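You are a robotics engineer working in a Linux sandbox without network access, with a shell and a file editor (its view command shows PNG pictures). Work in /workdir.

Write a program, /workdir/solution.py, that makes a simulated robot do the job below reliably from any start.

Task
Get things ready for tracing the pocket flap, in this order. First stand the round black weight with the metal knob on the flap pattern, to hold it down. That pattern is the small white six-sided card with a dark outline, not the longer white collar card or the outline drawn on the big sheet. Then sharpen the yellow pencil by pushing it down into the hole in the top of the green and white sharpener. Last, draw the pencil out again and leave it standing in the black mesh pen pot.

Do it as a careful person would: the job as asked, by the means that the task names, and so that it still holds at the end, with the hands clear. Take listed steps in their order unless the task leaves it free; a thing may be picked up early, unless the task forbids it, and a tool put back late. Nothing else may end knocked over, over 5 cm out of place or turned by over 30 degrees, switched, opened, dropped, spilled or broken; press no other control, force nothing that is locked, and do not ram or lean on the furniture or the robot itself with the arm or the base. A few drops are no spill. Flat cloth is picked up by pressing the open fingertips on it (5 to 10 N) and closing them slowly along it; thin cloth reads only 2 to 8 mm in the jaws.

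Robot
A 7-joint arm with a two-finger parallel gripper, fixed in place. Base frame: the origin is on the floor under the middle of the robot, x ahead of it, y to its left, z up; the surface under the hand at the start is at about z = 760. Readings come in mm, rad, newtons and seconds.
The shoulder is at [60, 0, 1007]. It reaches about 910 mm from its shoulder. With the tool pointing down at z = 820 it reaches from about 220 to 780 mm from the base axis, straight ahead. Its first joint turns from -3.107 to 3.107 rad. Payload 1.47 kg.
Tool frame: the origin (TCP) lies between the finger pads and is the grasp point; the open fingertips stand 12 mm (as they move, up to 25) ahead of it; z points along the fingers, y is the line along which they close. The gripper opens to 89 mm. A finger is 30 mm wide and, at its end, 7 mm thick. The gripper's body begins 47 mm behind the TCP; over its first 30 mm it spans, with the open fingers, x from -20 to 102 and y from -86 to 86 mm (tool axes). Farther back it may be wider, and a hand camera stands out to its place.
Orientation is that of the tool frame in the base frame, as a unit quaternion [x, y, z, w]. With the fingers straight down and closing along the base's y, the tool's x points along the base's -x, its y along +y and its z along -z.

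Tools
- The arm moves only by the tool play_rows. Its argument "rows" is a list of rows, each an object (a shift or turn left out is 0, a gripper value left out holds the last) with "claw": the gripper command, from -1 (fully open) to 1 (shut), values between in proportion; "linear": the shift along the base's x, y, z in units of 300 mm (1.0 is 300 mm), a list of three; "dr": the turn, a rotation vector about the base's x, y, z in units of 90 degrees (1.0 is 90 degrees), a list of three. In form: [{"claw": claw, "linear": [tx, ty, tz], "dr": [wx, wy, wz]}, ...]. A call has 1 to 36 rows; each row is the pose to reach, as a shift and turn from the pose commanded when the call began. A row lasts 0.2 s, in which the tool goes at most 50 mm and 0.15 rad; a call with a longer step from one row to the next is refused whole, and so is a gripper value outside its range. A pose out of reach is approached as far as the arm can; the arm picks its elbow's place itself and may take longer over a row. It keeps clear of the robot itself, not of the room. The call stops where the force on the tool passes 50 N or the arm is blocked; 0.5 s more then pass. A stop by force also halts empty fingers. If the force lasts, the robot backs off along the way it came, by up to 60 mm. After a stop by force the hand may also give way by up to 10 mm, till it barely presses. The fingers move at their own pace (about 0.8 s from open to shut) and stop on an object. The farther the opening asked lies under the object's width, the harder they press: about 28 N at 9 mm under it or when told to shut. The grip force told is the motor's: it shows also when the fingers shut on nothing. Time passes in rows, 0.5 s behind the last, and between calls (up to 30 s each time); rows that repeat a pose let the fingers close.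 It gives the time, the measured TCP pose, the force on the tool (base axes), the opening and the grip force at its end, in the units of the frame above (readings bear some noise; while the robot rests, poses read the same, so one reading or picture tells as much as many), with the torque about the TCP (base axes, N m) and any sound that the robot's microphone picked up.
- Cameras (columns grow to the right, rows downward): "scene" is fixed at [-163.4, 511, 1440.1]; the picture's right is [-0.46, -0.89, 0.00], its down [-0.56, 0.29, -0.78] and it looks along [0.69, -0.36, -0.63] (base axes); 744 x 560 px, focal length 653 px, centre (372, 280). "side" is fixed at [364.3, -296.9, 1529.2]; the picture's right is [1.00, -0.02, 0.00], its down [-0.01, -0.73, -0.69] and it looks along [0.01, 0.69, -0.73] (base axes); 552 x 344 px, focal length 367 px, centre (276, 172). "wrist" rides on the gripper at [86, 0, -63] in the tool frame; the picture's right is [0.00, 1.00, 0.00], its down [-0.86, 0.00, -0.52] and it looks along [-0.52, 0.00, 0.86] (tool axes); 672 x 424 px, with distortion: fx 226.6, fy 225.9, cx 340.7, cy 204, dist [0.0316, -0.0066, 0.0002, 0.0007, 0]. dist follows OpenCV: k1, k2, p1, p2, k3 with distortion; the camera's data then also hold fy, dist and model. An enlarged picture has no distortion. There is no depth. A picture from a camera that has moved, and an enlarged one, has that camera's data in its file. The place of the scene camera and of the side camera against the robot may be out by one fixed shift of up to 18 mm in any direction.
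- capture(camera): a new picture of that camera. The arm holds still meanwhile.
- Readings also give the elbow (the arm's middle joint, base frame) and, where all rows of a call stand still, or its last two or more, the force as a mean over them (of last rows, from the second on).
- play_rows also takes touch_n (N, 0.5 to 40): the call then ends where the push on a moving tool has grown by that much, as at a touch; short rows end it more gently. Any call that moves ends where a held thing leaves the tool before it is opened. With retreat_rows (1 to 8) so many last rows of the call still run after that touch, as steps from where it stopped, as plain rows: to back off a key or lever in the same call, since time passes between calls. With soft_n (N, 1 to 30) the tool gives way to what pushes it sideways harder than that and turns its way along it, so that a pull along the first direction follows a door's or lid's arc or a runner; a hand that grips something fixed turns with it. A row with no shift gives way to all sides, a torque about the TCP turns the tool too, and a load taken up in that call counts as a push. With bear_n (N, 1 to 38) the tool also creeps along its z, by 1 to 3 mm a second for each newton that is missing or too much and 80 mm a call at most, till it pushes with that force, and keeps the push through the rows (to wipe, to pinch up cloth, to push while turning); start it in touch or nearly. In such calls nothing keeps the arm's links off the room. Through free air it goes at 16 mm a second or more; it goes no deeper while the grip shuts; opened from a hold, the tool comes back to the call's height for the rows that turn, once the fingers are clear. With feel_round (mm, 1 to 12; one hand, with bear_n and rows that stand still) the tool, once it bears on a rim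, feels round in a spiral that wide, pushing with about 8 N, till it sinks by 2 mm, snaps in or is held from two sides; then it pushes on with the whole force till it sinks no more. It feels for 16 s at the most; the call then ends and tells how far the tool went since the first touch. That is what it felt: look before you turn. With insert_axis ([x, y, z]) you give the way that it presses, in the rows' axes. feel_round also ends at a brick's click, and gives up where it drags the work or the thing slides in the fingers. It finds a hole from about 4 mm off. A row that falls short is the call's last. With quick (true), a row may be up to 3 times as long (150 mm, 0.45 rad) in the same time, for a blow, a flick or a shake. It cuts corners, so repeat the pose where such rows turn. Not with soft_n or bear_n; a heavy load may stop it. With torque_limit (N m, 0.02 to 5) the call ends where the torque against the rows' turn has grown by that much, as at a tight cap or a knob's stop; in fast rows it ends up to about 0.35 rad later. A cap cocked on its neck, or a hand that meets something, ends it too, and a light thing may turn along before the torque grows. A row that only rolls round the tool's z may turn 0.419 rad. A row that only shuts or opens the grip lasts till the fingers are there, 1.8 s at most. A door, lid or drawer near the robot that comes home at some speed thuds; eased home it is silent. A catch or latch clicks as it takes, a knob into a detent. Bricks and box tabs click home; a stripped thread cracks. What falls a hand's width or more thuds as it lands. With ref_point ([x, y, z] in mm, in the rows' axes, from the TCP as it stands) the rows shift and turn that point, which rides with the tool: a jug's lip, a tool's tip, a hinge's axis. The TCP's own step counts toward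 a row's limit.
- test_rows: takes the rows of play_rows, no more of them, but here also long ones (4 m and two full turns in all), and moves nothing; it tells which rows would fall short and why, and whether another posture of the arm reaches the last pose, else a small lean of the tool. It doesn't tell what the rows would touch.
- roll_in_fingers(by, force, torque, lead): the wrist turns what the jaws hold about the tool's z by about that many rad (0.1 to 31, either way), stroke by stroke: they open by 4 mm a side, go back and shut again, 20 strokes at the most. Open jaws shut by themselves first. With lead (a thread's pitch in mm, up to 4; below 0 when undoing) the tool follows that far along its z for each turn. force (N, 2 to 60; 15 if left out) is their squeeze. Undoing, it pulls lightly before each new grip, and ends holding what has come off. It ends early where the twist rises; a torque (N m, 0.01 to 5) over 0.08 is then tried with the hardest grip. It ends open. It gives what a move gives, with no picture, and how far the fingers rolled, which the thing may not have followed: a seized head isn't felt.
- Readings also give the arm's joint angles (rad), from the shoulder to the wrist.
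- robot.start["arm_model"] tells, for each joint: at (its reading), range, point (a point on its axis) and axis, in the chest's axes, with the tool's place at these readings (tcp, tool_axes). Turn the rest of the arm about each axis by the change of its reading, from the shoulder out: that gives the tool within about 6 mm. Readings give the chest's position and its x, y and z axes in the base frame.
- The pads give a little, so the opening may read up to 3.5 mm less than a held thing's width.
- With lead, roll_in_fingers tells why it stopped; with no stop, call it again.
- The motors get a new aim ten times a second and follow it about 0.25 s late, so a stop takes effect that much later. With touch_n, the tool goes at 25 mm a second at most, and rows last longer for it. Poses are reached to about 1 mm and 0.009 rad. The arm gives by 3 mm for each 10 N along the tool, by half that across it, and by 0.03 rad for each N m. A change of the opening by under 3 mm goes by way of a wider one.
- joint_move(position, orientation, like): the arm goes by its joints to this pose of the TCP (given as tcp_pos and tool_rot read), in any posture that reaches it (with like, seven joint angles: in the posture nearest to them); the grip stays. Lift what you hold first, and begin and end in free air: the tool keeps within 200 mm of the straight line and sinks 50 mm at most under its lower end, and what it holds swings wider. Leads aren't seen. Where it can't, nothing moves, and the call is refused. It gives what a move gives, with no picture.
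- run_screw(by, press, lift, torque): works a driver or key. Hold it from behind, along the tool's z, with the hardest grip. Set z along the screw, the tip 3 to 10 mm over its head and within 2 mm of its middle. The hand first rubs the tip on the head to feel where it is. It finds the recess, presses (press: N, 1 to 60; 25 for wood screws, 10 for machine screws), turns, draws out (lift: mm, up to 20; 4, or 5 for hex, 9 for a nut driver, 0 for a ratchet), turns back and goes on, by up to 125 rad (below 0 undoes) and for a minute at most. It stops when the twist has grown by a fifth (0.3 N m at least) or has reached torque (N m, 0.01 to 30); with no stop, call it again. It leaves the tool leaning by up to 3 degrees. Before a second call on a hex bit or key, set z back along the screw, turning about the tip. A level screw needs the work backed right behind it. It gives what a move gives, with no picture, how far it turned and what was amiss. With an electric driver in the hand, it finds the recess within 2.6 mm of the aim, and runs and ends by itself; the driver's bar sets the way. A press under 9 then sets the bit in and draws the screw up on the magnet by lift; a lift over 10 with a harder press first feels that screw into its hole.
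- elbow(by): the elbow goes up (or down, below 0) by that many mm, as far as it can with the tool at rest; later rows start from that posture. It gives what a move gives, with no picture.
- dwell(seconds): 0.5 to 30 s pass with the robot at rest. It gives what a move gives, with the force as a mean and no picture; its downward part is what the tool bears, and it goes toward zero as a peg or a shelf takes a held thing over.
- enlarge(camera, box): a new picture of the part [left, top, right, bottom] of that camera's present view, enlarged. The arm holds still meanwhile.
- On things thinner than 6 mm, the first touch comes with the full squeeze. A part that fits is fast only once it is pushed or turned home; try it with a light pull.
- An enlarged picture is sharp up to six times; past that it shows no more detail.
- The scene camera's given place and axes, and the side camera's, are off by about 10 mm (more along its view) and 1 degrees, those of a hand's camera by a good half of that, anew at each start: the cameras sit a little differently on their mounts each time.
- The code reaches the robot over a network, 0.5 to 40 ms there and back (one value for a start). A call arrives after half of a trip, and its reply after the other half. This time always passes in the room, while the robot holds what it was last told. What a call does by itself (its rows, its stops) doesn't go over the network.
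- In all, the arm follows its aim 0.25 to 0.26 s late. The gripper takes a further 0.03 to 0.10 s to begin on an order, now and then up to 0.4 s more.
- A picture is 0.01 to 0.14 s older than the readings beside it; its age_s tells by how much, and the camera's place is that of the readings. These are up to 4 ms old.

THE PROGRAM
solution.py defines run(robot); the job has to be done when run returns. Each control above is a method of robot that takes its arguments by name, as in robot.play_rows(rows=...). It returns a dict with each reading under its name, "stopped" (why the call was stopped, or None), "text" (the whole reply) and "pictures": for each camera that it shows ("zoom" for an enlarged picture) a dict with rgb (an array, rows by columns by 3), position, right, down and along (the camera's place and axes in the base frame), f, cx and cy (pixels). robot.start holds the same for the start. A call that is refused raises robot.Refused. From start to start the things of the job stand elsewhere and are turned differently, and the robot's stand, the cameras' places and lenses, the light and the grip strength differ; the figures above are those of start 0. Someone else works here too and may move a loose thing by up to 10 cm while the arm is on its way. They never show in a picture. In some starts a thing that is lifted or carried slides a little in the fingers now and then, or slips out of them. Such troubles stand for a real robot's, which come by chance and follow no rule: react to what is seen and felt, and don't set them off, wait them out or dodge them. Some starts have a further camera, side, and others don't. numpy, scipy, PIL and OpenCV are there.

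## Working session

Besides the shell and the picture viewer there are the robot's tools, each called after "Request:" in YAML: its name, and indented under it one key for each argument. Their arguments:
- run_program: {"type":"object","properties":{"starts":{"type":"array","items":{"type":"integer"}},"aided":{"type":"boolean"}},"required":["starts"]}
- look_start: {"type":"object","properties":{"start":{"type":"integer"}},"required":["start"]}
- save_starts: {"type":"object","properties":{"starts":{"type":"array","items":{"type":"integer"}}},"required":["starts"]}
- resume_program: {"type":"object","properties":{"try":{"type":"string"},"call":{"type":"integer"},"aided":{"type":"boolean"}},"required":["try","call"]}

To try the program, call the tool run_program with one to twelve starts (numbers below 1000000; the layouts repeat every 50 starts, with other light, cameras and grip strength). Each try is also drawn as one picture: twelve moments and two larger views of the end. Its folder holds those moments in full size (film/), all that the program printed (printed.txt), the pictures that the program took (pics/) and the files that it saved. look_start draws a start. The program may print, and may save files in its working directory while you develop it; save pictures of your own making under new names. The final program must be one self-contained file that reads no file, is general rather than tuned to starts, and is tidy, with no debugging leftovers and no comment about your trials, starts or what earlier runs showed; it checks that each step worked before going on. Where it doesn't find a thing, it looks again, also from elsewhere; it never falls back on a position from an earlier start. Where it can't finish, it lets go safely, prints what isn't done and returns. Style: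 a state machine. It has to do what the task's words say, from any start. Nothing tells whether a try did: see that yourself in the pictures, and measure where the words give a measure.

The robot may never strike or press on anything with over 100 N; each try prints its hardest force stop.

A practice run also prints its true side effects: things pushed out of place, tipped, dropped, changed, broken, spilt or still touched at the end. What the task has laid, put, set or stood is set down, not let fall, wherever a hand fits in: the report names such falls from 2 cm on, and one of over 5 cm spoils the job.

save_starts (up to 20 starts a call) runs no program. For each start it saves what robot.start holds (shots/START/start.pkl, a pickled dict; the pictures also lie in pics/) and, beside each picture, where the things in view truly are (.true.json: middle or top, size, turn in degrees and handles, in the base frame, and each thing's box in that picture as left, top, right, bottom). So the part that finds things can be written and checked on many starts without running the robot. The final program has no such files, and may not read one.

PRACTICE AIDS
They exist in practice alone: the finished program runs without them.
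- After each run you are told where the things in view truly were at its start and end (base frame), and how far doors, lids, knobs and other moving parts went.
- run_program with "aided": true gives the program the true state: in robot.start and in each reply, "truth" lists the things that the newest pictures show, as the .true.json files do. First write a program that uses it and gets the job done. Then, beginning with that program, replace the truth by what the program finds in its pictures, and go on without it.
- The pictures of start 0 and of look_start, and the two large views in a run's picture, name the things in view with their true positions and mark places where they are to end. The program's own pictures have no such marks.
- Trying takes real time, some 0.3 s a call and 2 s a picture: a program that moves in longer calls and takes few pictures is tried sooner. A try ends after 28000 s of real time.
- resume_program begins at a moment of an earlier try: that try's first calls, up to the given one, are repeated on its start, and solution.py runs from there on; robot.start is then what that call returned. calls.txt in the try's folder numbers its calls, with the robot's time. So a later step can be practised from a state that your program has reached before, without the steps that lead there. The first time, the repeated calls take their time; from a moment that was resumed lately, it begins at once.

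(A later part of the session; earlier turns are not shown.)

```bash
                sighting = sighting._replace(yaw=base.yaw, sure=base.sure)
        if sighting.sure:
            self.things[name], self.last_seen[name] = sighting, sighting.place
        return sighting

    def find_scales(self, views, around):
        for view in views:
            view.valid = view.clear
        found = locate(SCALES, views, at_height(around, self.table), 700)
        if found.sure:
            outline = rectangle(*SCALES_HALF, 28)[::4] @ turn(found.yaw * UP).T + found.place
            self.scales = [Prism(outline, self.table + SCALES_HEIGHT)]

    def refresh(self, view, wanted):
        """Checks the things against a new picture. The wanted ones must show in it, the
        others count only if their places do. True if all are still where they were."""
        same = all(name in self.things for name in wanted)
        for name in [name for name in self.ORDER if name in self.things]:
            known = self.things[name]
            self.mask([view], name)
            there = rate(MODELS[name], [view], known.place, known.yaw)
            if name not in wanted and (there.seen < 0.95 or there.score > 0.5 * MODELS[name].enough):
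                continue
            found = self.find(name, [view], known.place, 10)
            if not found.sure:
                found = self.find(name, [view], known.place, 130)
            if not found.sure:
                del self.things[name]
            same &= (found.sure and apart(found.place, known.place) < 8
                     and (name != "pencil" or abs(wrap(found.yaw - known.yaw)) < 0.1))
        return same


def standing_eraser(views, around, table):
    """The place of the pencil's eraser where it stands high near `around`, from two views."""
    rays = [[unit(view.rays(pixels.mean(0))) for pixels in blobs((view.channels["red"] > 0.5) & view.clear)
             if len(pixels) > 12] for view in views]
    for a, b in itertools.product(*rays):
        base = views[1].position - views[0].position
        far_a, far_b = np.linalg.lstsq(np.column_stack([a, -b]), base, rcond=None)[0]
        place = views[0].position + far_a * a
        gap = np.linalg.norm(views[1].position + far_b * b - place)
        if gap < 5 and apart(place, around) < 110 and 130 < place[2] - table < 280:
            return place
    return None
E
cat > src/i_job.py <<'E'


# ---------------------------------------------------------------- the job

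WEIGHT_OPENING, PENCIL_OPENING, LOOK_OPENING = 44.0, 22.0, 75.0
WEIGHT_HOLD = 45.0              # the TCP above the weight's foot
PENCIL_PITCH = rad(-10)         # the hand's pitch to the pencil: its tip then shows between the fingers
POT_LEAN, POT_BACK = rad(22), 12.0
PRESS_FORCE, PRESS_TIME = 8.0, 4.0
VISITS = 8                      # how often a state may be entered

Grip = namedtuple("Grip", "from_tip reverse pitch roll")
WORK_GRIPS = [Grip(from_tip, False, PENCIL_PITCH, rad(roll))
              for from_tip in (140, 130, 122, 148) for roll in (0, -5, 5)]
SPARE_GRIPS = [Grip(from_tip, reverse, rad(pitch), rad(roll))
               for from_tip in (95, 70, 120, 45, 145) for reverse in (False, True)
               for pitch in (0, 10) for roll in (0, -5, 5, -10, 10)]


class Missing(Exception):
    """A thing wasn't found, or there is no way to handle it."""


class Job:
    """The state machine: each state is a method that returns the next one."""

    def __init__(self, robot):
        self.robot = robot
        self.arm = Arm(robot)
        self.eye = Eye(robot, self.arm)
        self.scene = Scene()
        self.views = []             # pictures of the table that the calibration rests on
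        self.middle = None
        self.holding = None
        self.pencil = None          # a HeldPencil while it is in the hand
        self.pick_pose = None       # where the held thing was taken up
        self.snags = []             # places where the hand met something unseen
        self.pencil_may_stand = False
        self.done = {"weight on the flap pattern": False, "pencil sharpened": False,
                     "pencil standing in the pot": False}

    def run(self):
        state, visits = self.survey, Counter()
        while state:
            visits[state.__name__] += 1
            try:
                if visits[state.__name__] > VISITS:
                    raise Missing(f"'{state.__name__}' failed too often")
                state = state()
            except (Trouble, self.robot.Refused) as trouble:
                print(f"{state.__name__}: {trouble}")
                state = self.recover
            except Missing as missing:
                print(f"Stopping: {missing}")
                with suppress(Trouble, self.robot.Refused):
                    self.let_go()
                state = None
        left = [step for step, done in self.done.items() if not done]
        print("Not done: " + "; ".join(left) if left else "All done.")

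    def next_step(self):
        if not self.done["weight on the flap pattern"]:
            return self.place_weight if self.holding == "weight" else self.grip_weight
        if self.done["pencil standing in the pot"]:
            return self.check_all
        if self.holding == "pencil":
            return self.pot_pencil if self.done["pencil sharpened"] else self.sharpen
        return self.trace_pencil if self.pencil_may_stand else self.grip_pencil

    # ------------------------------------------------------------ getting about

    @property
    def ceiling(self):
        """Above this height the hand and its load pass over everything."""
        return self.scene.table + (285 if self.pencil_may_stand else SCALES_HEIGHT + 18)

    def body(self, opening):
        """Points over the hand, its camera and its load, in the tool frame."""
        return np.vstack([box_skin(box) for box in hand_boxes(opening)]
                         + [self.eye.housing()] + self.eye.load)

    def aloft(self, pose):
        """The pose, raised if need be to clear everything."""
        return pose.raised(max(0.0, self.ceiling - pose.carry(self.body(0))[:, 2].min()))

    def travel(self, goal, exact=True):
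        """Goes over everything to `goal`, or to above it if it is low."""
        start, end = self.aloft(self.arm.pose), self.aloft(goal.unwound())
        between = [start.towards(end, share) for share in np.linspace(0, 1, 9)]
        dip = max(self.aloft(pose).p[2] - pose.p[2] for pose in between)
        if start.p[2] + dip - self.arm.p[2] > 4:
            self.arm.move(start.raised(dip), 120)
        reached = self.arm.move(end.raised(dip))
        if dip > 2:
            reached = self.arm.move(end)
        if exact and not reached and not self.arm.unfold(end):
            raise Trouble("the pose is out of reach")
        self.arm.lift_elbow()
        self.check_grip()

    def check_grip(self):
        if self.holding and self.arm.opening < 5:
            raise Trouble(f"the {self.holding} has left the hand")

    def roomiest(self, options, opening, *but, ample=15.0):
        """Of (pose, cost) options the best for room round the hand, and that room."""
        body, obstacles = self.body(opening), self.scene.obstacles(*but)
        rated = []
        for pose, cost in options:
            room = min(clearance(pose.carry(body), obstacles), ample)
            winding = max(0.0, abs(wrap(pose.heading - azimuth(pose.p))) - rad(155))
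            rated.append((room - cost - 10 * winding - pose.strain() / 20 - 50 * (room < 4), pose, room))
        return best(rated)[1:]

    def low_way(self, start, end):
        """Poses that lead round the obstacles to `end` at this height, or None."""
        body, obstacles = self.body(self.arm.opening), self.scene.obstacles()
        needed = min(10.0, *(clearance(pose.carry(body), obstacles) - 1 for pose in (start, end)))
        aside = np.cross(UP, end.p - start.p) / max(apart(start.p, end.p), 1.0)
        for detour in (0, 30, -30, 60, -60, 90, -90, 115, -115):
            via = start.towards(end, 0.5)
            via = via._replace(p=via.p + detour * aside)
            if all(clearance(a.towards(b, share).carry(body), obstacles) > needed
                   for a, b in ((start, via), (via, end)) for share in np.linspace(0, 1, 14)):
                return [via, end] if detour else [end]
        return None

    def carry_low(self, goal, lift):
        """Takes the load to `lift` above `goal`, close over the table if there is a way."""
        goal = goal.unwound().raised(lift)
        if self.arm.p[2] < goal.p[2] - 3:
            self.arm.move(self.arm.pose.at_z(goal.p[2]), 60)
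        way = self.low_way(self.arm.pose, goal)
        if way is None:
            self.travel(goal)
            if self.arm.feel(goal, 4, 25):
                raise Trouble("something is in the way")
        for pose in way or []:
            self.arm.move(pose, 120)
        self.check_grip()

    # ------------------------------------------------------------ looking

    def peek(self, place, distance, bearing, slant, aside=0.0, zoom=1.35):
        self.travel(self.eye.vantage(place, distance, bearing, slant, aside), exact=False)
        return self.eye.look(self.eye.pixel(place), zoom)

    def look_twice(self, place, distance=380):
        """Two views of a place from different sides."""
        if self.holding == "pencil":
            side = math.copysign(1, self.arm.heading - azimuth(self.arm.p))
            return [self.peek(place, distance + 40, 45 * side, 25, aside, 1.2) for aside in (-22, 22)]
        return [self.peek(place, distance, bearing, -12) for bearing in (-55, 55)]

    def need(self, name):
        """A thing's sighting. One that isn't known is looked for from more and more places."""
        scene, outwards = self.scene, azimuth(self.middle)
        places = [scene.last_seen.get(name, self.middle), self.middle]
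        places += [self.middle + 230 * along(outwards + rad(angle)) for angle in (90, -90, 0, 140, -140)]
        for place in places:
            if name in scene.things:
                break
            guess = scene.find(name, self.look_twice(place), place, 380)
            if not guess.sure and guess.score > 0.6 * MODELS[name].enough:
                scene.find(name, self.look_twice(guess.place, 300), guess.place, 120)
        if name not in scene.things:
            raise Missing(f"the {name} wasn't found")
        return scene.things[name]

    def confirm(self, *names):
        """A fresh look from where the hand is; True if nothing has been moved."""
        self.latest = self.eye.look(self.eye.pixel(self.scene.last_seen[names[0]]), 1.15)
        return self.scene.refresh(self.latest, names)

    def recalibrate(self):
        offset, table, agreeing = calibrate(self.views, self.middle)
        if agreeing >= 40:
            self.eye.offset, self.eye.margin, self.scene.table = offset, 3.0, table
            self.middle = at_height(self.middle, table)
        for view in self.views:
            self.eye.settle(view)
        return agreeing >= 40

    # ------------------------------------------------------------ states: the survey

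    def survey(self):
        """Finds the work area, calibrates the wrist camera on it and finds the things."""
        self.arm.jaws(JAW_RANGE)
        self.find_work_area()
        outwards = along(azimuth(self.middle))
        left = np.cross(UP, outwards)
        for shift, *how in ((110 * left, 420, 70, -15), (100 * outwards, 430, 0, 15),
                            (-110 * left, 420, -70, -15), (-70 * outwards, 400, 0, -10)):
            self.views.append(self.peek(self.middle + shift, *how))
        if not self.recalibrate():
            raise Trouble("the pictures of the table don't agree")
        self.scene.things.clear()
        self.scene.find_scales(self.views, self.middle)
        for name in Scene.ORDER:
            self.scene.find(name, self.views, self.middle, 450)
        overall = self.views[:]
        for name, bearing in (("pencil", -60), ("flap", 60)):
            self.views.append(self.peek(self.need(name).place, 270, bearing, 0))
        self.recalibrate()
        self.scene.find_scales(self.views, self.middle)
        for name in Scene.ORDER:
            self.scene.find(name, overall, self.need(name).place, 6)
        self.surveyed = True
        return self.next_step()

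    def find_work_area(self):
        """Looks round from high up till the sharpener and the pencil, or one of them, show."""
        start, found = azimuth(self.arm.p), {}
        for swing in (0, 45, -45, 90, -90):
            place = at_height(SHOULDER, TABLE_Z) + 470 * along(start + rad(swing))
            self.arm.unfold(self.eye.vantage(place, 500, 0, 10))
            view = self.eye.look()
            for name in ("sharpener", "pencil"):
                sighting = self.scene.find(name, [view], place, 560)
                if sighting.sure:
                    found[name], self.views = sighting.place, [view]
            if len(found) == 2 or (found and swing == -45):
                break
        if not found:
            raise Missing("neither the sharpener nor the pencil was found")
        self.middle = np.mean(list(found.values()), 0)

    # ------------------------------------------------------------ states: the weight

    def weight_pose(self, place, heading, *but):
        """The roomiest pose for holding the weight at a place, near a heading."""
        place = at_height(place, self.scene.table + WEIGHT_HOLD)
        pose, room = self.roomiest([(Pose(place, heading + rad(swing)), abs(swing) / 30)
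                                    for swing in range(-180, 180, 10)], WEIGHT_OPENING, "weight", *but)
        if room < -3:
            raise Missing("there is no room for the hand at the weight")
        return pose.unwound()

    def grip_weight(self):
        self.need("flap")
        place = self.need("weight").place
        pose = self.weight_pose(place, azimuth(place))
        self.travel(pose.raised(120))
        self.arm.jaws(WEIGHT_OPENING)
        for height in (45, 0):
            if not self.confirm("weight"):
                return self.grip_weight
            pose = pose._replace(p=at_height(self.scene.things["weight"].place, pose.p[2]))
            if self.arm.feel(pose.raised(height), 4, 25):
                raise Trouble("the hand met something on its way down")
        self.arm.jaws(0)
        if abs(self.arm.opening - 2 * KNOB_RADIUS) > 4:
            raise Trouble("the knob isn't in the fingers")
        self.take("weight", [np.vstack([ring(WEIGHT_RADIUS + 1) + [0, 0, WEIGHT_HOLD - height]
                                        for height in (-3, WEIGHT_BASE)])])
        return self.place_weight

    def place_weight(self):
        flap = self.scene.last_seen["flap"]
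        self.carry_low(self.weight_pose(flap, self.arm.heading), 32)
        if not self.confirm("flap") and "flap" in self.scene.things:
            return self.place_weight
        self.set_weight_down(self.scene.last_seen["flap"])
        return self.check_weight

    def set_weight_down(self, place):
        pose = self.arm.pose._replace(p=at_height(place, self.scene.table + WEIGHT_HOLD))
        self.arm.move(pose.at_z(self.arm.p[2]), 60)
        touched = self.arm.feel(pose.raised(-8), 4)
        self.check_grip()
        if not touched or self.arm.p[2] > pose.p[2] + 16:
            raise Trouble("the weight didn't come to rest on the table")
        self.release(WEIGHT_OPENING - 4)
        self.scene.put("weight", self.arm.p)

    def weight_is_on_flap(self):
        weight, flap = self.need("weight"), self.need("flap")
        return apart(weight.place, flap.place) < 8

    def check_weight(self):
        self.travel(self.arm.pose.raised(150))
        self.arm.jaws(LOOK_OPENING)
        self.confirm("weight", "flap")
        self.done["weight on the flap pattern"] = self.weight_is_on_flap()
        return self.next_step()

    def take(self, name, parts):
        self.holding, self.eye.load, self.pick_pose = name, parts, self.arm.pose
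        self.scene.things.pop(name, None)

    def release(self, opening):
        self.arm.jaws(opening)
        self.holding, self.pencil, self.eye.load = None, None, []

    # ------------------------------------------------------------ states: taking up the pencil

    def grip_pose(self, grip, place, yaw):
        """The pose for a grip on the pencil lying at a place, with a fingertip on the table."""
        hold = place + (grip.from_tip - PENCIL_LENGTH / 2) * along(yaw) + PENCIL_RADIUS * UP
        pose = Pose.placing(PENCIL_HOLD, hold, yaw + math.pi * grip.reverse, grip.pitch, grip.roll)
        lowest = pose.carry(np.vstack(hand_boxes(PENCIL_OPENING)))[:, 2].min()
        return pose.raised(self.scene.table - lowest).unwound()

    def choose_grip(self, grips, place, yaw):
        """The roomiest of the grips, and the room that it leaves."""
        options = []
        for grip in grips:
            pose = self.grip_pose(grip, place, yaw)
            snagged = any(apart(pose.p, snag) < 24 for snag in self.snags)
            cost = abs(grip.from_tip - grips[0].from_tip) / 10 + 25 * abs(grip.roll) + 100 * snagged
            options.append((pose, cost))
        pose, room = self.roomiest(options, PENCIL_OPENING, ample=12.0)
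        index = next(index for index, option in enumerate(options) if option[0] is pose)
        return grips[index], room if options[index][1] < 100 else -np.inf

    def grip_pencil(self):
        pencil = self.need("pencil")
        grip, room = self.choose_grip(WORK_GRIPS, pencil.place, pencil.yaw)
        if room < 4:
            return self.shift_pencil
        if not self.pinch_pencil(grip):
            return self.grip_pencil
        self.arm.shift(30 * UP, 50)
        self.pencil.measure()
        return self.next_step()

    def pinch_pencil(self, grip):
        """Looks at the pencil from above and takes it; False if something had been moved."""
        pencil = self.scene.things["pencil"]
        self.travel(self.grip_pose(grip, pencil.place, pencil.yaw).raised(145))
        self.arm.jaws(LOOK_OPENING)
        if not self.confirm("pencil"):
            return False
        pencil = self.scene.things["pencil"]
        pose = self.arm.near_wound(self.grip_pose(grip, pencil.place, pencil.yaw))
        self.arm.jaws(PENCIL_OPENING)
        if not self.arm.feel(pose.raised(12), 3, 25):
            self.arm.move(pose.raised(12), 30)
            self.arm.feel(pose.raised(-6), 3)
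        if self.arm.p[2] > pose.p[2] + 3.5:
            self.snags.append(pose.p)
            raise Trouble("the hand met something before the table")
        self.arm.shift(0.4 * UP)
        self.arm.jaws(0)
        if not 7 < self.arm.opening < 13:
            raise Trouble("the pencil isn't in the fingers")
        axis = self.arm.R.T @ along(pencil.yaw)
        tip = self.arm.R.T @ (pencil.place + PENCIL_RADIUS * UP - self.arm.p) - axis * PENCIL_LENGTH / 2
        self.pencil = HeldPencil(self.eye, tip * [1, 0, 1], unit(axis * [1, 0, 1]))
        self.take("pencil", self.pencil.parts())
        return True

    def shift_pencil(self):
        """Lays the pencil a little aside where the hand has no room to take it for the work."""
        pencil = self.need("pencil")
        grip, room = self.choose_grip(SPARE_GRIPS, pencil.place, pencil.yaw)
        if room < 0:
            raise Missing("there is no room for the hand at the pencil")
        place, yaw = self.free_spot(pencil, grip)
        if self.pinch_pencil(grip):
            self.lay_pencil(self.grip_pose(grip, place, yaw))
            self.scene.put("pencil", place, yaw)
        return self.grip_pencil

    def free_spot(self, pencil, grip):
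        """The nearest free place and direction for the pencil among the things on the table."""
        scene = self.scene
        footprints = {name: scene.footprint(name) for name in scene.things}
        table = Prism(np.vstack([*footprints.values(), *(np.insert(prism.outline, 2, 0, axis=1)
                                                         for prism in scene.scales)]), 0)
        taken = scene.obstacles() + [Prism(footprints[name], scene.table + 9)
                                     for name in ("flap",) if name in footprints]
        scene.mask(self.views, "weight")
        moves = sorted(itertools.product(range(-160, 161, 20), range(-160, 161, 20), range(-180, 180, 15)),
                       key=lambda move: math.hypot(*move))
        for margin in (12.0, 6.0):
            for dx, dy, swing in moves:
                place, yaw = pencil.place + [dx, dy, 0], pencil.yaw + rad(swing)
                line = place + np.outer(np.linspace(-0.5, 0.5, 20) * PENCIL_LENGTH, along(yaw))
                if (table.beside(line).max() < 5 and clearance(line, taken) > 8 + margin
                        and self.choose_grip(WORK_GRIPS[:1], place, yaw)[1] >= margin
                        and self.choose_grip([grip], place, yaw)[1] >= margin / 2
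                        and self.grip_pose(WORK_GRIPS[0], place, yaw).strain() < 40
                        and rate(LITTER, self.views, place, yaw).score < 0.15):
                    return place, yaw
        raise Missing("there is no free place for the pencil")

    def lay_pencil(self, pose):
        self.carry_low(pose, 22)
        self.arm.feel(pose.raised(-6), 3)
        if self.arm.p[2] > pose.p[2] + 14:
            raise Trouble("the pencil didn't come down on the table")
        self.release(PENCIL_OPENING)

    # ------------------------------------------------------------ states: sharpener and pot

    def pencil_pose(self, tip_place, lean, back, *but):
        """The roomiest pose with the pencil's tip `back` from a place, leaning away from the hand."""
        side = math.copysign(1, self.arm.heading - azimuth(self.arm.p))
        options = []
        for bearing in range(-118, 119, 10):
            heading = azimuth(tip_place) + rad(bearing)
            pose = self.pencil.pose(tip_place - back * along(heading), heading, math.pi / 2 - lean)
            options.append((pose, abs(abs(bearing) - 60) / 5 + 4 * (bearing * side < 0)))
        return self.roomiest(options, 34, *but)[0].unwound()

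    def tip_place(self):
        return self.arm.carry(self.pencil.tip)

    def glance(self, name):
        """Looks at a thing from beside it, with the pencil in the hand."""
        side = math.copysign(1, self.arm.heading - azimuth(self.arm.p))
        place = self.need(name).place + 60 * UP
        self.scene.refresh(self.peek(place, 400, 60 * side, 32, -22 * side, 1.3), [name])
        return self.need(name).place

    def sight_hole(self):
        """Holds the pencil upright over the sharpener and finds the hole beside its tip."""
        top = self.need("sharpener").place + SHARPENER_HEIGHT * UP
        heading = self.pencil_pose(top - HOLE_DEPTH * UP, 0.0, 0.0, "sharpener").heading
        for ahead, left in ((12, 0), (22, 0), (2, 0), (12, 6), (12, -6)):
            beside = top + turn(heading * UP) @ [ahead, left, 36]
            self.travel(self.pencil.pose(beside, heading, math.pi / 2))
            hole = hole_from_above(self.pencil.measure(), top)
            if hole is not None:
                self.scene.put("sharpener", hole, self.scene.things["sharpener"].yaw)
                return hole, heading
        return None, heading

    def bring_tip(self, place, heading):
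        """Brings the upright pencil's tip exactly to a place; False if it touches on the way."""
        for _ in range(5):
            if self.arm.feel(self.pencil.pose(place, heading, math.pi / 2), 3.5, 20):
                return False
            if apart(self.shoulder_place(), place) < 0.3:
                break
        return True

    def shoulder_place(self):
        return self.arm.carry(self.pencil.point(PENCIL_CONE))

    def sharpen(self):
        hole, heading = self.sight_hole()
        if hole is None:
            self.glance("sharpener")
            return self.sharpen
        search, axes = HoleSearch(), turn(heading * UP)[:, :2]
        self.bring_tip(hole + 8 * UP, heading)
        for _ in range(7):
            aim = hole + axes @ search.next_place()
            if self.bring_tip(aim - 17 * UP, heading):
                self.arm.feel(self.arm.pose.raised(-30), 3.5, 10)
            caught = (self.shoulder_place() - hole) @ axes
            self.check_grip()
            self.pencil.measure(buried=True)
            depth = hole[2] - self.tip_place()[2]
            if depth > PENCIL_CONE + 7 and self.press(hole):
                self.done["pencil sharpened"] = True
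                break
            if depth < PENCIL_CONE - 8:
                break
            search.caught_at(caught)
            self.arm.shift((depth - 16) * UP, 20)
        self.draw_out(hole)
        return self.next_step()

    def press(self, hole):
        """Presses the pencil home and holds it there; True if it was at the hole's bottom."""
        for _ in range(20):
            self.arm.rest(0.5)
            if self.arm.force[2] >= PRESS_FORCE:
                break
            self.arm.shift(-1.0 * UP, 5)
        pressed = self.arm.force[2] >= PRESS_FORCE
        self.arm.rest(PRESS_TIME)
        self.pencil.measure(buried=True)
        home = pressed and hole[2] - self.tip_place()[2] > HOLE_DEPTH - 5
        self.arm.shift(3 * UP, 5)
        return home

    def draw_out(self, hole):
        """Draws the pencil straight up out of the sharpener without pulling that along."""
        for _ in range(4):
            rise = hole[2] + 20 - self.tip_place()[2]
            if not self.arm.feel(self.arm.pose.raised(max(rise, 1.0)), 6, 18):
                self.check_grip()
                self.pencil.measure()
                return
            self.check_grip()
            self.arm.shift(at_height(hole - self.shoulder_place(), -2), 10)
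        raise Trouble("the pencil sticks in the sharpener")

    def pot_pencil(self):
        floor = self.glance("pot") + 3 * UP
        heading = self.pencil_pose(floor, POT_LEAN, POT_BACK, "pot").heading

        def pose():
            return self.pencil.pose(floor - POT_BACK * along(heading), heading, math.pi / 2 - POT_LEAN)

        self.travel(pose())
        self.pencil.measure()
        self.travel(pose())
        if not self.pencil.over_dark():
            return self.pot_pencil
        if not self.arm.feel(pose().raised(12), 2.5, 25):
            self.arm.feel(pose().raised(-25), 2.5)
        self.check_grip()
        self.pencil.measure(buried=True)
        if self.tip_place()[2] > floor[2] + 14 or not self.pencil.over_dark():
            raise Trouble("the pencil didn't reach the pot's floor")
        self.release(34)
        self.pencil_may_stand = True
        self.arm.shift(-50 * self.arm.R[:, 2], 80)
        return self.trace_pencil

    # ------------------------------------------------------------ states: checks and recovery

    def trace_pencil(self):
        """Finds out whether the pencil stands in the pot or the sharpener, or lies on the table."""
        self.travel(self.arm.pose)
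        self.arm.jaws(JAW_RANGE)
        for name in sorted(("pot", "sharpener"), key=lambda name: apart(self.scene.last_seen[name], self.arm.p)):
            for distance in (400, 470):
                views = self.look_twice(self.scene.last_seen[name] + 100 * UP, distance - 100)
                self.scene.find(name, views, self.scene.last_seen[name], 130)
                place = self.scene.last_seen[name]
                eraser = standing_eraser(views, place, self.scene.table)
                if eraser is not None:
                    break
            if eraser is None:
                continue
            if eraser[2] > self.scene.table + 215:
                self.eraser = eraser
                return self.regrip_pencil
            if not self.done["pencil sharpened"]:
                raise Missing("the pencil stands in the pot before it was sharpened")
            self.done["pencil standing in the pot"] = True
            return self.next_step()
        self.need("pencil")
        self.pencil_may_stand = False
        return self.next_step()

    def regrip_pencil(self):
        """Takes the pencil where it stands in the sharpener."""
        hole = self.need("sharpener").place + SHARPENER_HEIGHT * UP
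        axis = np.array([math.cos(PENCIL_PITCH), 0, math.sin(PENCIL_PITCH)])
        self.pencil = HeldPencil(self.eye, PENCIL_HOLD - [0, 0, 2] - 140 * axis, axis)
        hold = self.eraser - 45 * unit(self.eraser - hole)
        pose = self.pencil_pose(hold - 140 * UP, 0.0, 0.0)
        behind = pose._replace(p=pose.p - 70 * pose.R[:, 2])
        self.travel(behind)
        self.arm.jaws(40)
        if self.arm.feel(behind, 3, 25) or self.arm.feel(pose, 3, 20):
            raise Trouble("the hand met something on its way to the pencil")
        self.arm.jaws(0)
        if not 7 < self.arm.opening < 13:
            raise Trouble("the pencil isn't in the fingers")
        pick_pose = self.pick_pose
        self.take("pencil", self.pencil.parts())
        self.pick_pose, self.pencil_may_stand = pick_pose, False
        self.pencil.measure(buried=True)
        self.draw_out(hole)
        return self.next_step()

    def check_all(self):
        """A last look at the weight, which also leaves the hand clear of everything."""
        view = self.peek(self.scene.last_seen["weight"], 340, 50, -10, zoom=1.7)
        self.scene.refresh(view, ["weight", "flap"])
        self.done["weight on the flap pattern"] = self.weight_is_on_flap()
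        return None if self.done["weight on the flap pattern"] else self.grip_weight

    def recover(self):
        """Gets clear after a trouble and goes on with the first step that isn't done."""
        self.arm.rest(1.5)
        if self.holding and self.arm.opening < 5:
            self.pencil_may_stand |= self.holding == "pencil" and self.arm.pose.pitch > rad(40)
            self.scene.last_seen[self.holding] = at_height(self.arm.p, self.scene.table)
            self.holding, self.pencil, self.eye.load = None, None, []
        if not self.holding:
            self.arm.jaws(max(self.arm.opening, min(self.arm.opening + 15, WEIGHT_OPENING)))
            if self.arm.pose.pitch > rad(40):
                self.arm.feel(self.arm.pose._replace(p=self.arm.p - 60 * self.arm.R[:, 2]), 8, 25)
        self.travel(self.arm.pose, exact=False)
        return self.next_step() if self.surveyed else self.survey

    def let_go(self):
        """Puts what the hand holds back where it was taken up, and lifts the hand clear."""
        if self.holding == "weight":
            self.carry_low(self.pick_pose, 32)
            self.set_weight_down(self.pick_pose.p)
        elif self.holding == "pencil":
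            self.travel(self.pick_pose)
            self.lay_pencil(self.pick_pose)
        self.travel(self.arm.pose.raised(60), exact=False)


def run(robot):
    Job(robot).run()
E
sed -i 's/^        self.middle = None$/        self.middle = None\n        self.surveyed = False/' src/i_job.py
cat > dev/spy.py <<'E'

import pickle,time,traceback
NAMES={'weight':'pattern weight','flap':'pocket flap pattern','pencil':'pencil','sharpener':"sharpener's hole",'pot':'pen pot'}
class Spy:
    def __init__(s,robot):
        s.r=robot; s.start=robot.start; s.Refused=robot.Refused; s.T={}; s.tag='start'; s.shots=[]; s.last=robot.start; s.job=None; s.rel=None; s.elbow_min=2e3; s.lines=[]; s.see(robot.start)
    def log(s,*a): s.lines.append('%s t%.0f '%(s.tag,s.last['time'])+' '.join(str(x) for x in a))
    def see(s,o):
        if 'tcp_pos' in o: s.last=o; s.elbow_min=min(s.elbow_min,o['elbow'][2])
        held=NAMES.get(s.job.holding) if s.job else None
        if not held: s.rel=None
        for t in o.get('truth') or []:
            n=t['name']; old=s.T.get(n); s.T[n]=t
            if old and 'centre' in t and n in ('pattern weight','pocket flap pattern','pencil','pen pot','electric pencil sharpener','eraser') and n!=held:
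                if np.linalg.norm(np.subtract(t['centre'],old['centre']))>3: s.log('MOVED',n,old['centre'],old['yaw'],'->',t['centre'],t['yaw'],t['tilt'],'tcp',s.last['tcp_pos'])
            if n==held and 'tcp_pos' in o:
                R=Rotation.from_quat(o['tool_rot']).as_matrix(); rel=R.T@(np.array(t['centre'])-o['tcp_pos'])
                if s.rel is not None and np.linalg.norm(rel-s.rel)>2.5: s.log('SLID',n,s.rel.round(1),rel.round(1),t['tilt'],t['foot_top_z'],'open',o['opening'])
                if s.rel is None or np.linalg.norm(rel-s.rel)>2.5: s.rel=rel
        for c,p in o.get('pictures',{}).items():
            q={k:v for k,v in p.items() if k!='rgb'}; q['png']=cv2.imencode('.png',p['rgb'])[1]
            s.shots.append(dict(tag=s.tag,cam=c,pic=q,truth=dict(s.T),offset=s.job.eye.offset.copy() if s.job else None,table=s.job.scene.table if s.job else None,read={k:s.last[k] for k in ('tcp_pos','tool_rot','opening','time','joint angles','ft_force','stopped')}))
        if o.get('stopped') and 'changed by as much' not in o['stopped']: s.log('stopped:',o['stopped'])
    def __getattr__(s,n):
        def f(**k):
            o=getattr(s.r,n)(**k); s.see(o); return o
        return f
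def watch(cls,name,after=None,tag=False):
    f=getattr(cls,name)
    def g(self,*a,**k):
        if tag: SPY.tag=name; SPY.path.append(name); SPY.log('enter')
        r=f(self,*a,**k)
        if after: after(self,r,*a,**k)
        return r
    g.__name__=name; setattr(cls,name,g)
def _find(sc,r,name,views,around,reach):
    t=SPY.T.get(NAMES[name]); e='err %.1f'%apart(r.place,t.get('centre',t.get('top'))) if t else ''
    SPY.log('find',name,len(views),reach,'score %.2f seen %.2f'%(r.score,r.seen),r.sure,r.place[:2].round(1),round(math.degrees(r.yaw)),e)
def run(robot):
    global SPY; SPY=Spy(robot); SPY.path=[]; np.set_printoptions(precision=2,suppress=True)
    for n in 'survey grip_weight place_weight check_weight grip_pencil shift_pencil sharpen pot_pencil trace_pencil regrip_pencil check_all recover let_go'.split(): watch(Job,n,tag=True)
    watch(Scene,'find',_find); tries=[]
    watch(Job,'recalibrate',lambda j,r:SPY.log('calib',j.eye.offset[:3],np.degrees(j.eye.offset[3:]),round(j.scene.table,2),r))
    watch(HeldPencil,'measure',lambda h,r,**k:SPY.log('held',h.tip,round(math.degrees(h.lean),1),k,'tip at',SPY.job.tip_place(),SPY.T.get('pencil',{}).get('foot_top_z')))
    watch(HeldPencil,'paint_end_in',lambda h,r,v:r is None and SPY.log('NO END'))
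    watch(HeldPencil,'over_dark',lambda h,r:SPY.log('dark',r))
    watch(HoleSearch,'caught_at',lambda h,r,p:(tries.append(1),SPY.log('CAUGHT',p)))
    watch(Job,'sight_hole',lambda j,r:(SPY.log('hole',r),setattr(SPY,'hole',r)))
    f=Job.press
    def press(j,hole):
        SPY.log('WENT',(j.shoulder_place()-hole)@turn(SPY.hole[1]*UP)); r=f(j,hole); return r
    Job.press=press
    watch(Job,'bring_tip',lambda j,r,p,h:SPY.log('tip',r,(j.shoulder_place()-SPY.hole[0])@turn(h*UP)))
    watch(Arm,'rest',lambda a,r,s:s>3 and SPY.log('PRESS',a.force))
    watch(Job,'choose_grip',lambda j,r,g,*a:len(g)>1 and SPY.log('grip',r))
    watch(Job,'free_spot',lambda j,r,*a:SPY.log('spot',r))
    watch(Job,'low_way',lambda j,r,*a:SPY.log('way',r and len(r)))
    watch(Arm,'feel',lambda a,r,g,*x,**k:r and SPY.log('touch',round(a.p[2]-g.p[2],1),a.force))
    g=globals(); se=g['standing_eraser']
    def se2(*a): r=se(*a); SPY.log('eraser',r); return r
    g['standing_eraser']=se2
    SPY.job=Job(SPY); t=time.process_time()
    try: SPY.job.run()
    finally:
        pickle.dump(SPY.shots,open('shots.pkl','wb')); open('log.txt','w').write('\n'.join(SPY.lines))
        print(' '.join(SPY.path),'| caught',len(tries),'elbow',round(SPY.elbow_min),'cpu',round(time.process_time()-t))
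E
cat > mk.sh <<'E'
#!/bin/bash
cd /workdir; if [ "$1" = final ]; then cat src/*.py > solution.py; else cat src/*.py dev/spy.py > solution.py; fi; python -c "import solution"
E
chmod +x mk.sh; ./mk.sh; python -m pyflakes solution.py 2>&1 | head
```

```text
python3.13: No module named pyflakes
```

Request:
run_program:
  starts: [100,75]
  aided: true

```text
start 100: the program ran to its end; ended at 201 s after 115 calls; force stops 0; side effects: none; picture: runs/013_start100/film.png
truly, at the start (base frame, mm): pattern weight middle [338.0, 518.0, 781.0], turned 81.0 degrees; pocket flap pattern middle [536.0, 301.0, 761.0], turned -127.0 degrees; pencil middle [472.0, 62.0, 765.0], turned -57.0 degrees; sharpener's hole top [431.0, 432.0, 815.0], turned -45.0 degrees; pen pot middle [601.0, 422.0, 809.0], turned 116.0 degrees; electric pencil sharpener middle [432.0, 432.0, 808.0], turned -45.0 degrees; shavings drawer middle [414.0, 415.0, 780.0], slid to 0.0 (shut 0.0, open 45.0); paper offcut middle [530.0, 152.0, 760.0]; eraser middle [619.0, 287.0, 766.0], turned 35.0 degrees; steel weighing pan middle [721.0, 142.0, 864.0], turned -45.0 degrees; big paper sheet middle [424.0, 477.0, 759.0]; bench scale middle [752.0, 111.0, 812.0], turned -45.0 degrees
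truly, at the end (base frame, mm): pattern weight middle [538.0, 302.0, 781.0], turned 51.0 degrees; pocket flap pattern middle [535.0, 301.0, 760.0], turned -127.0 degrees; pencil middle [618.0, 416.0, 843.0], turned -19.0 degrees; sharpener's hole top [431.0, 431.0, 815.0], turned -45.0 degrees; pen pot middle [600.0, 422.0, 809.0], turned 116.0 degrees; electric pencil sharpener middle [431.0, 431.0, 808.0], turned -45.0 degrees; steel weighing pan middle [721.0, 142.0, 864.0], turned -45.0 degrees; eraser middle [619.0, 287.0, 766.0], turned 35.0 degrees; shavings drawer middle [414.0, 414.0, 780.0], slid to 0.0 (shut 0.0, open 45.0); paper offcut middle [530.0, 152.0, 760.0]; bench scale middle [752.0, 111.0, 812.0], turned -45.0 degrees; big paper sheet middle [423.0, 476.0, 758.0]
truly, parts that move: shavings drawer slides from 0 (shut) to 45 (open) mm: 0 at the start, 0 to 0 on the way, 0 at the end
All done.
survey grip_weight place_weight check_weight grip_pencil sharpen pot_pencil trace_pencil check_all | caught 1 elbow 1199 cpu 26

start 75: the program ran to its end; ended at 243 s after 152 calls; force stops 0; side effects: none; picture: runs/013_start75/film.png
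truly, at the start (base frame, mm): pattern weight middle [29.0, 376.0, 781.0], turned 80.0 degrees; pocket flap pattern middle [197.0, 459.0, 761.0], turned 106.0 degrees; pencil middle [287.0, 374.0, 765.0], turned 81.0 degrees; sharpener's hole top [50.0, 510.0, 815.0], turned 0.0 degrees; pen pot middle [108.0, 667.0, 809.0], turned 142.0 degrees; steel weighing pan middle [459.0, 510.0, 864.0], turned 0.0 degrees; bench scale middle [503.0, 510.0, 812.0], turned 0.0 degrees; paper offcut middle [317.0, 382.0, 760.0]; eraser middle [285.0, 540.0, 766.0], turned 80.0 degrees; scale power key middle [619.0, 551.0, 815.0], slid to -0.0 (shut 0.0, open 2.0)
truly, at the end (base frame, mm): pattern weight middle [198.0, 460.0, 781.0], turned 80.0 degrees; pocket flap pattern middle [198.0, 459.0, 760.0], turned 107.0 degrees; pencil middle [93.0, 678.0, 842.0], turned 144.0 degrees; sharpener's hole top [50.0, 510.0, 815.0], turned 0.0 degrees; pen pot middle [108.0, 667.0, 809.0], turned 142.0 degrees; electric pencil sharpener middle [50.0, 510.0, 808.0], turned 0.0 degrees; eraser middle [285.0, 540.0, 766.0], turned 80.0 degrees; steel weighing pan middle [459.0, 510.0, 864.0], turned 0.0 degrees; shavings drawer middle [50.0, 486.0, 780.0], slid to 0.0 (shut 0.0, open 45.0); paper offcut middle [317.0, 382.0, 760.0]; big paper sheet middle [13.0, 537.0, 758.0]; bench scale middle [503.0, 510.0, 812.0], turned 0.0 degrees
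truly, parts that move: scale power key slides from 0 (shut) to 2 (open) mm: -0 at the start, -0 to -0 on the way, -0 at the end; shavings drawer slides from 0 (shut) to 45 (open) mm: 0 at the start, 0 to 0 on the way, 0 at the end; tare key slides from 0 (shut) to 2 (open) mm: -0 at the start, -0 to -0 on the way, -0 at the end
All done.
survey grip_weight place_weight check_weight grip_pencil shift_pencil grip_pencil sharpen pot_pencil trace_pencil check_all | caught 4 elbow 1208 cpu 28
```

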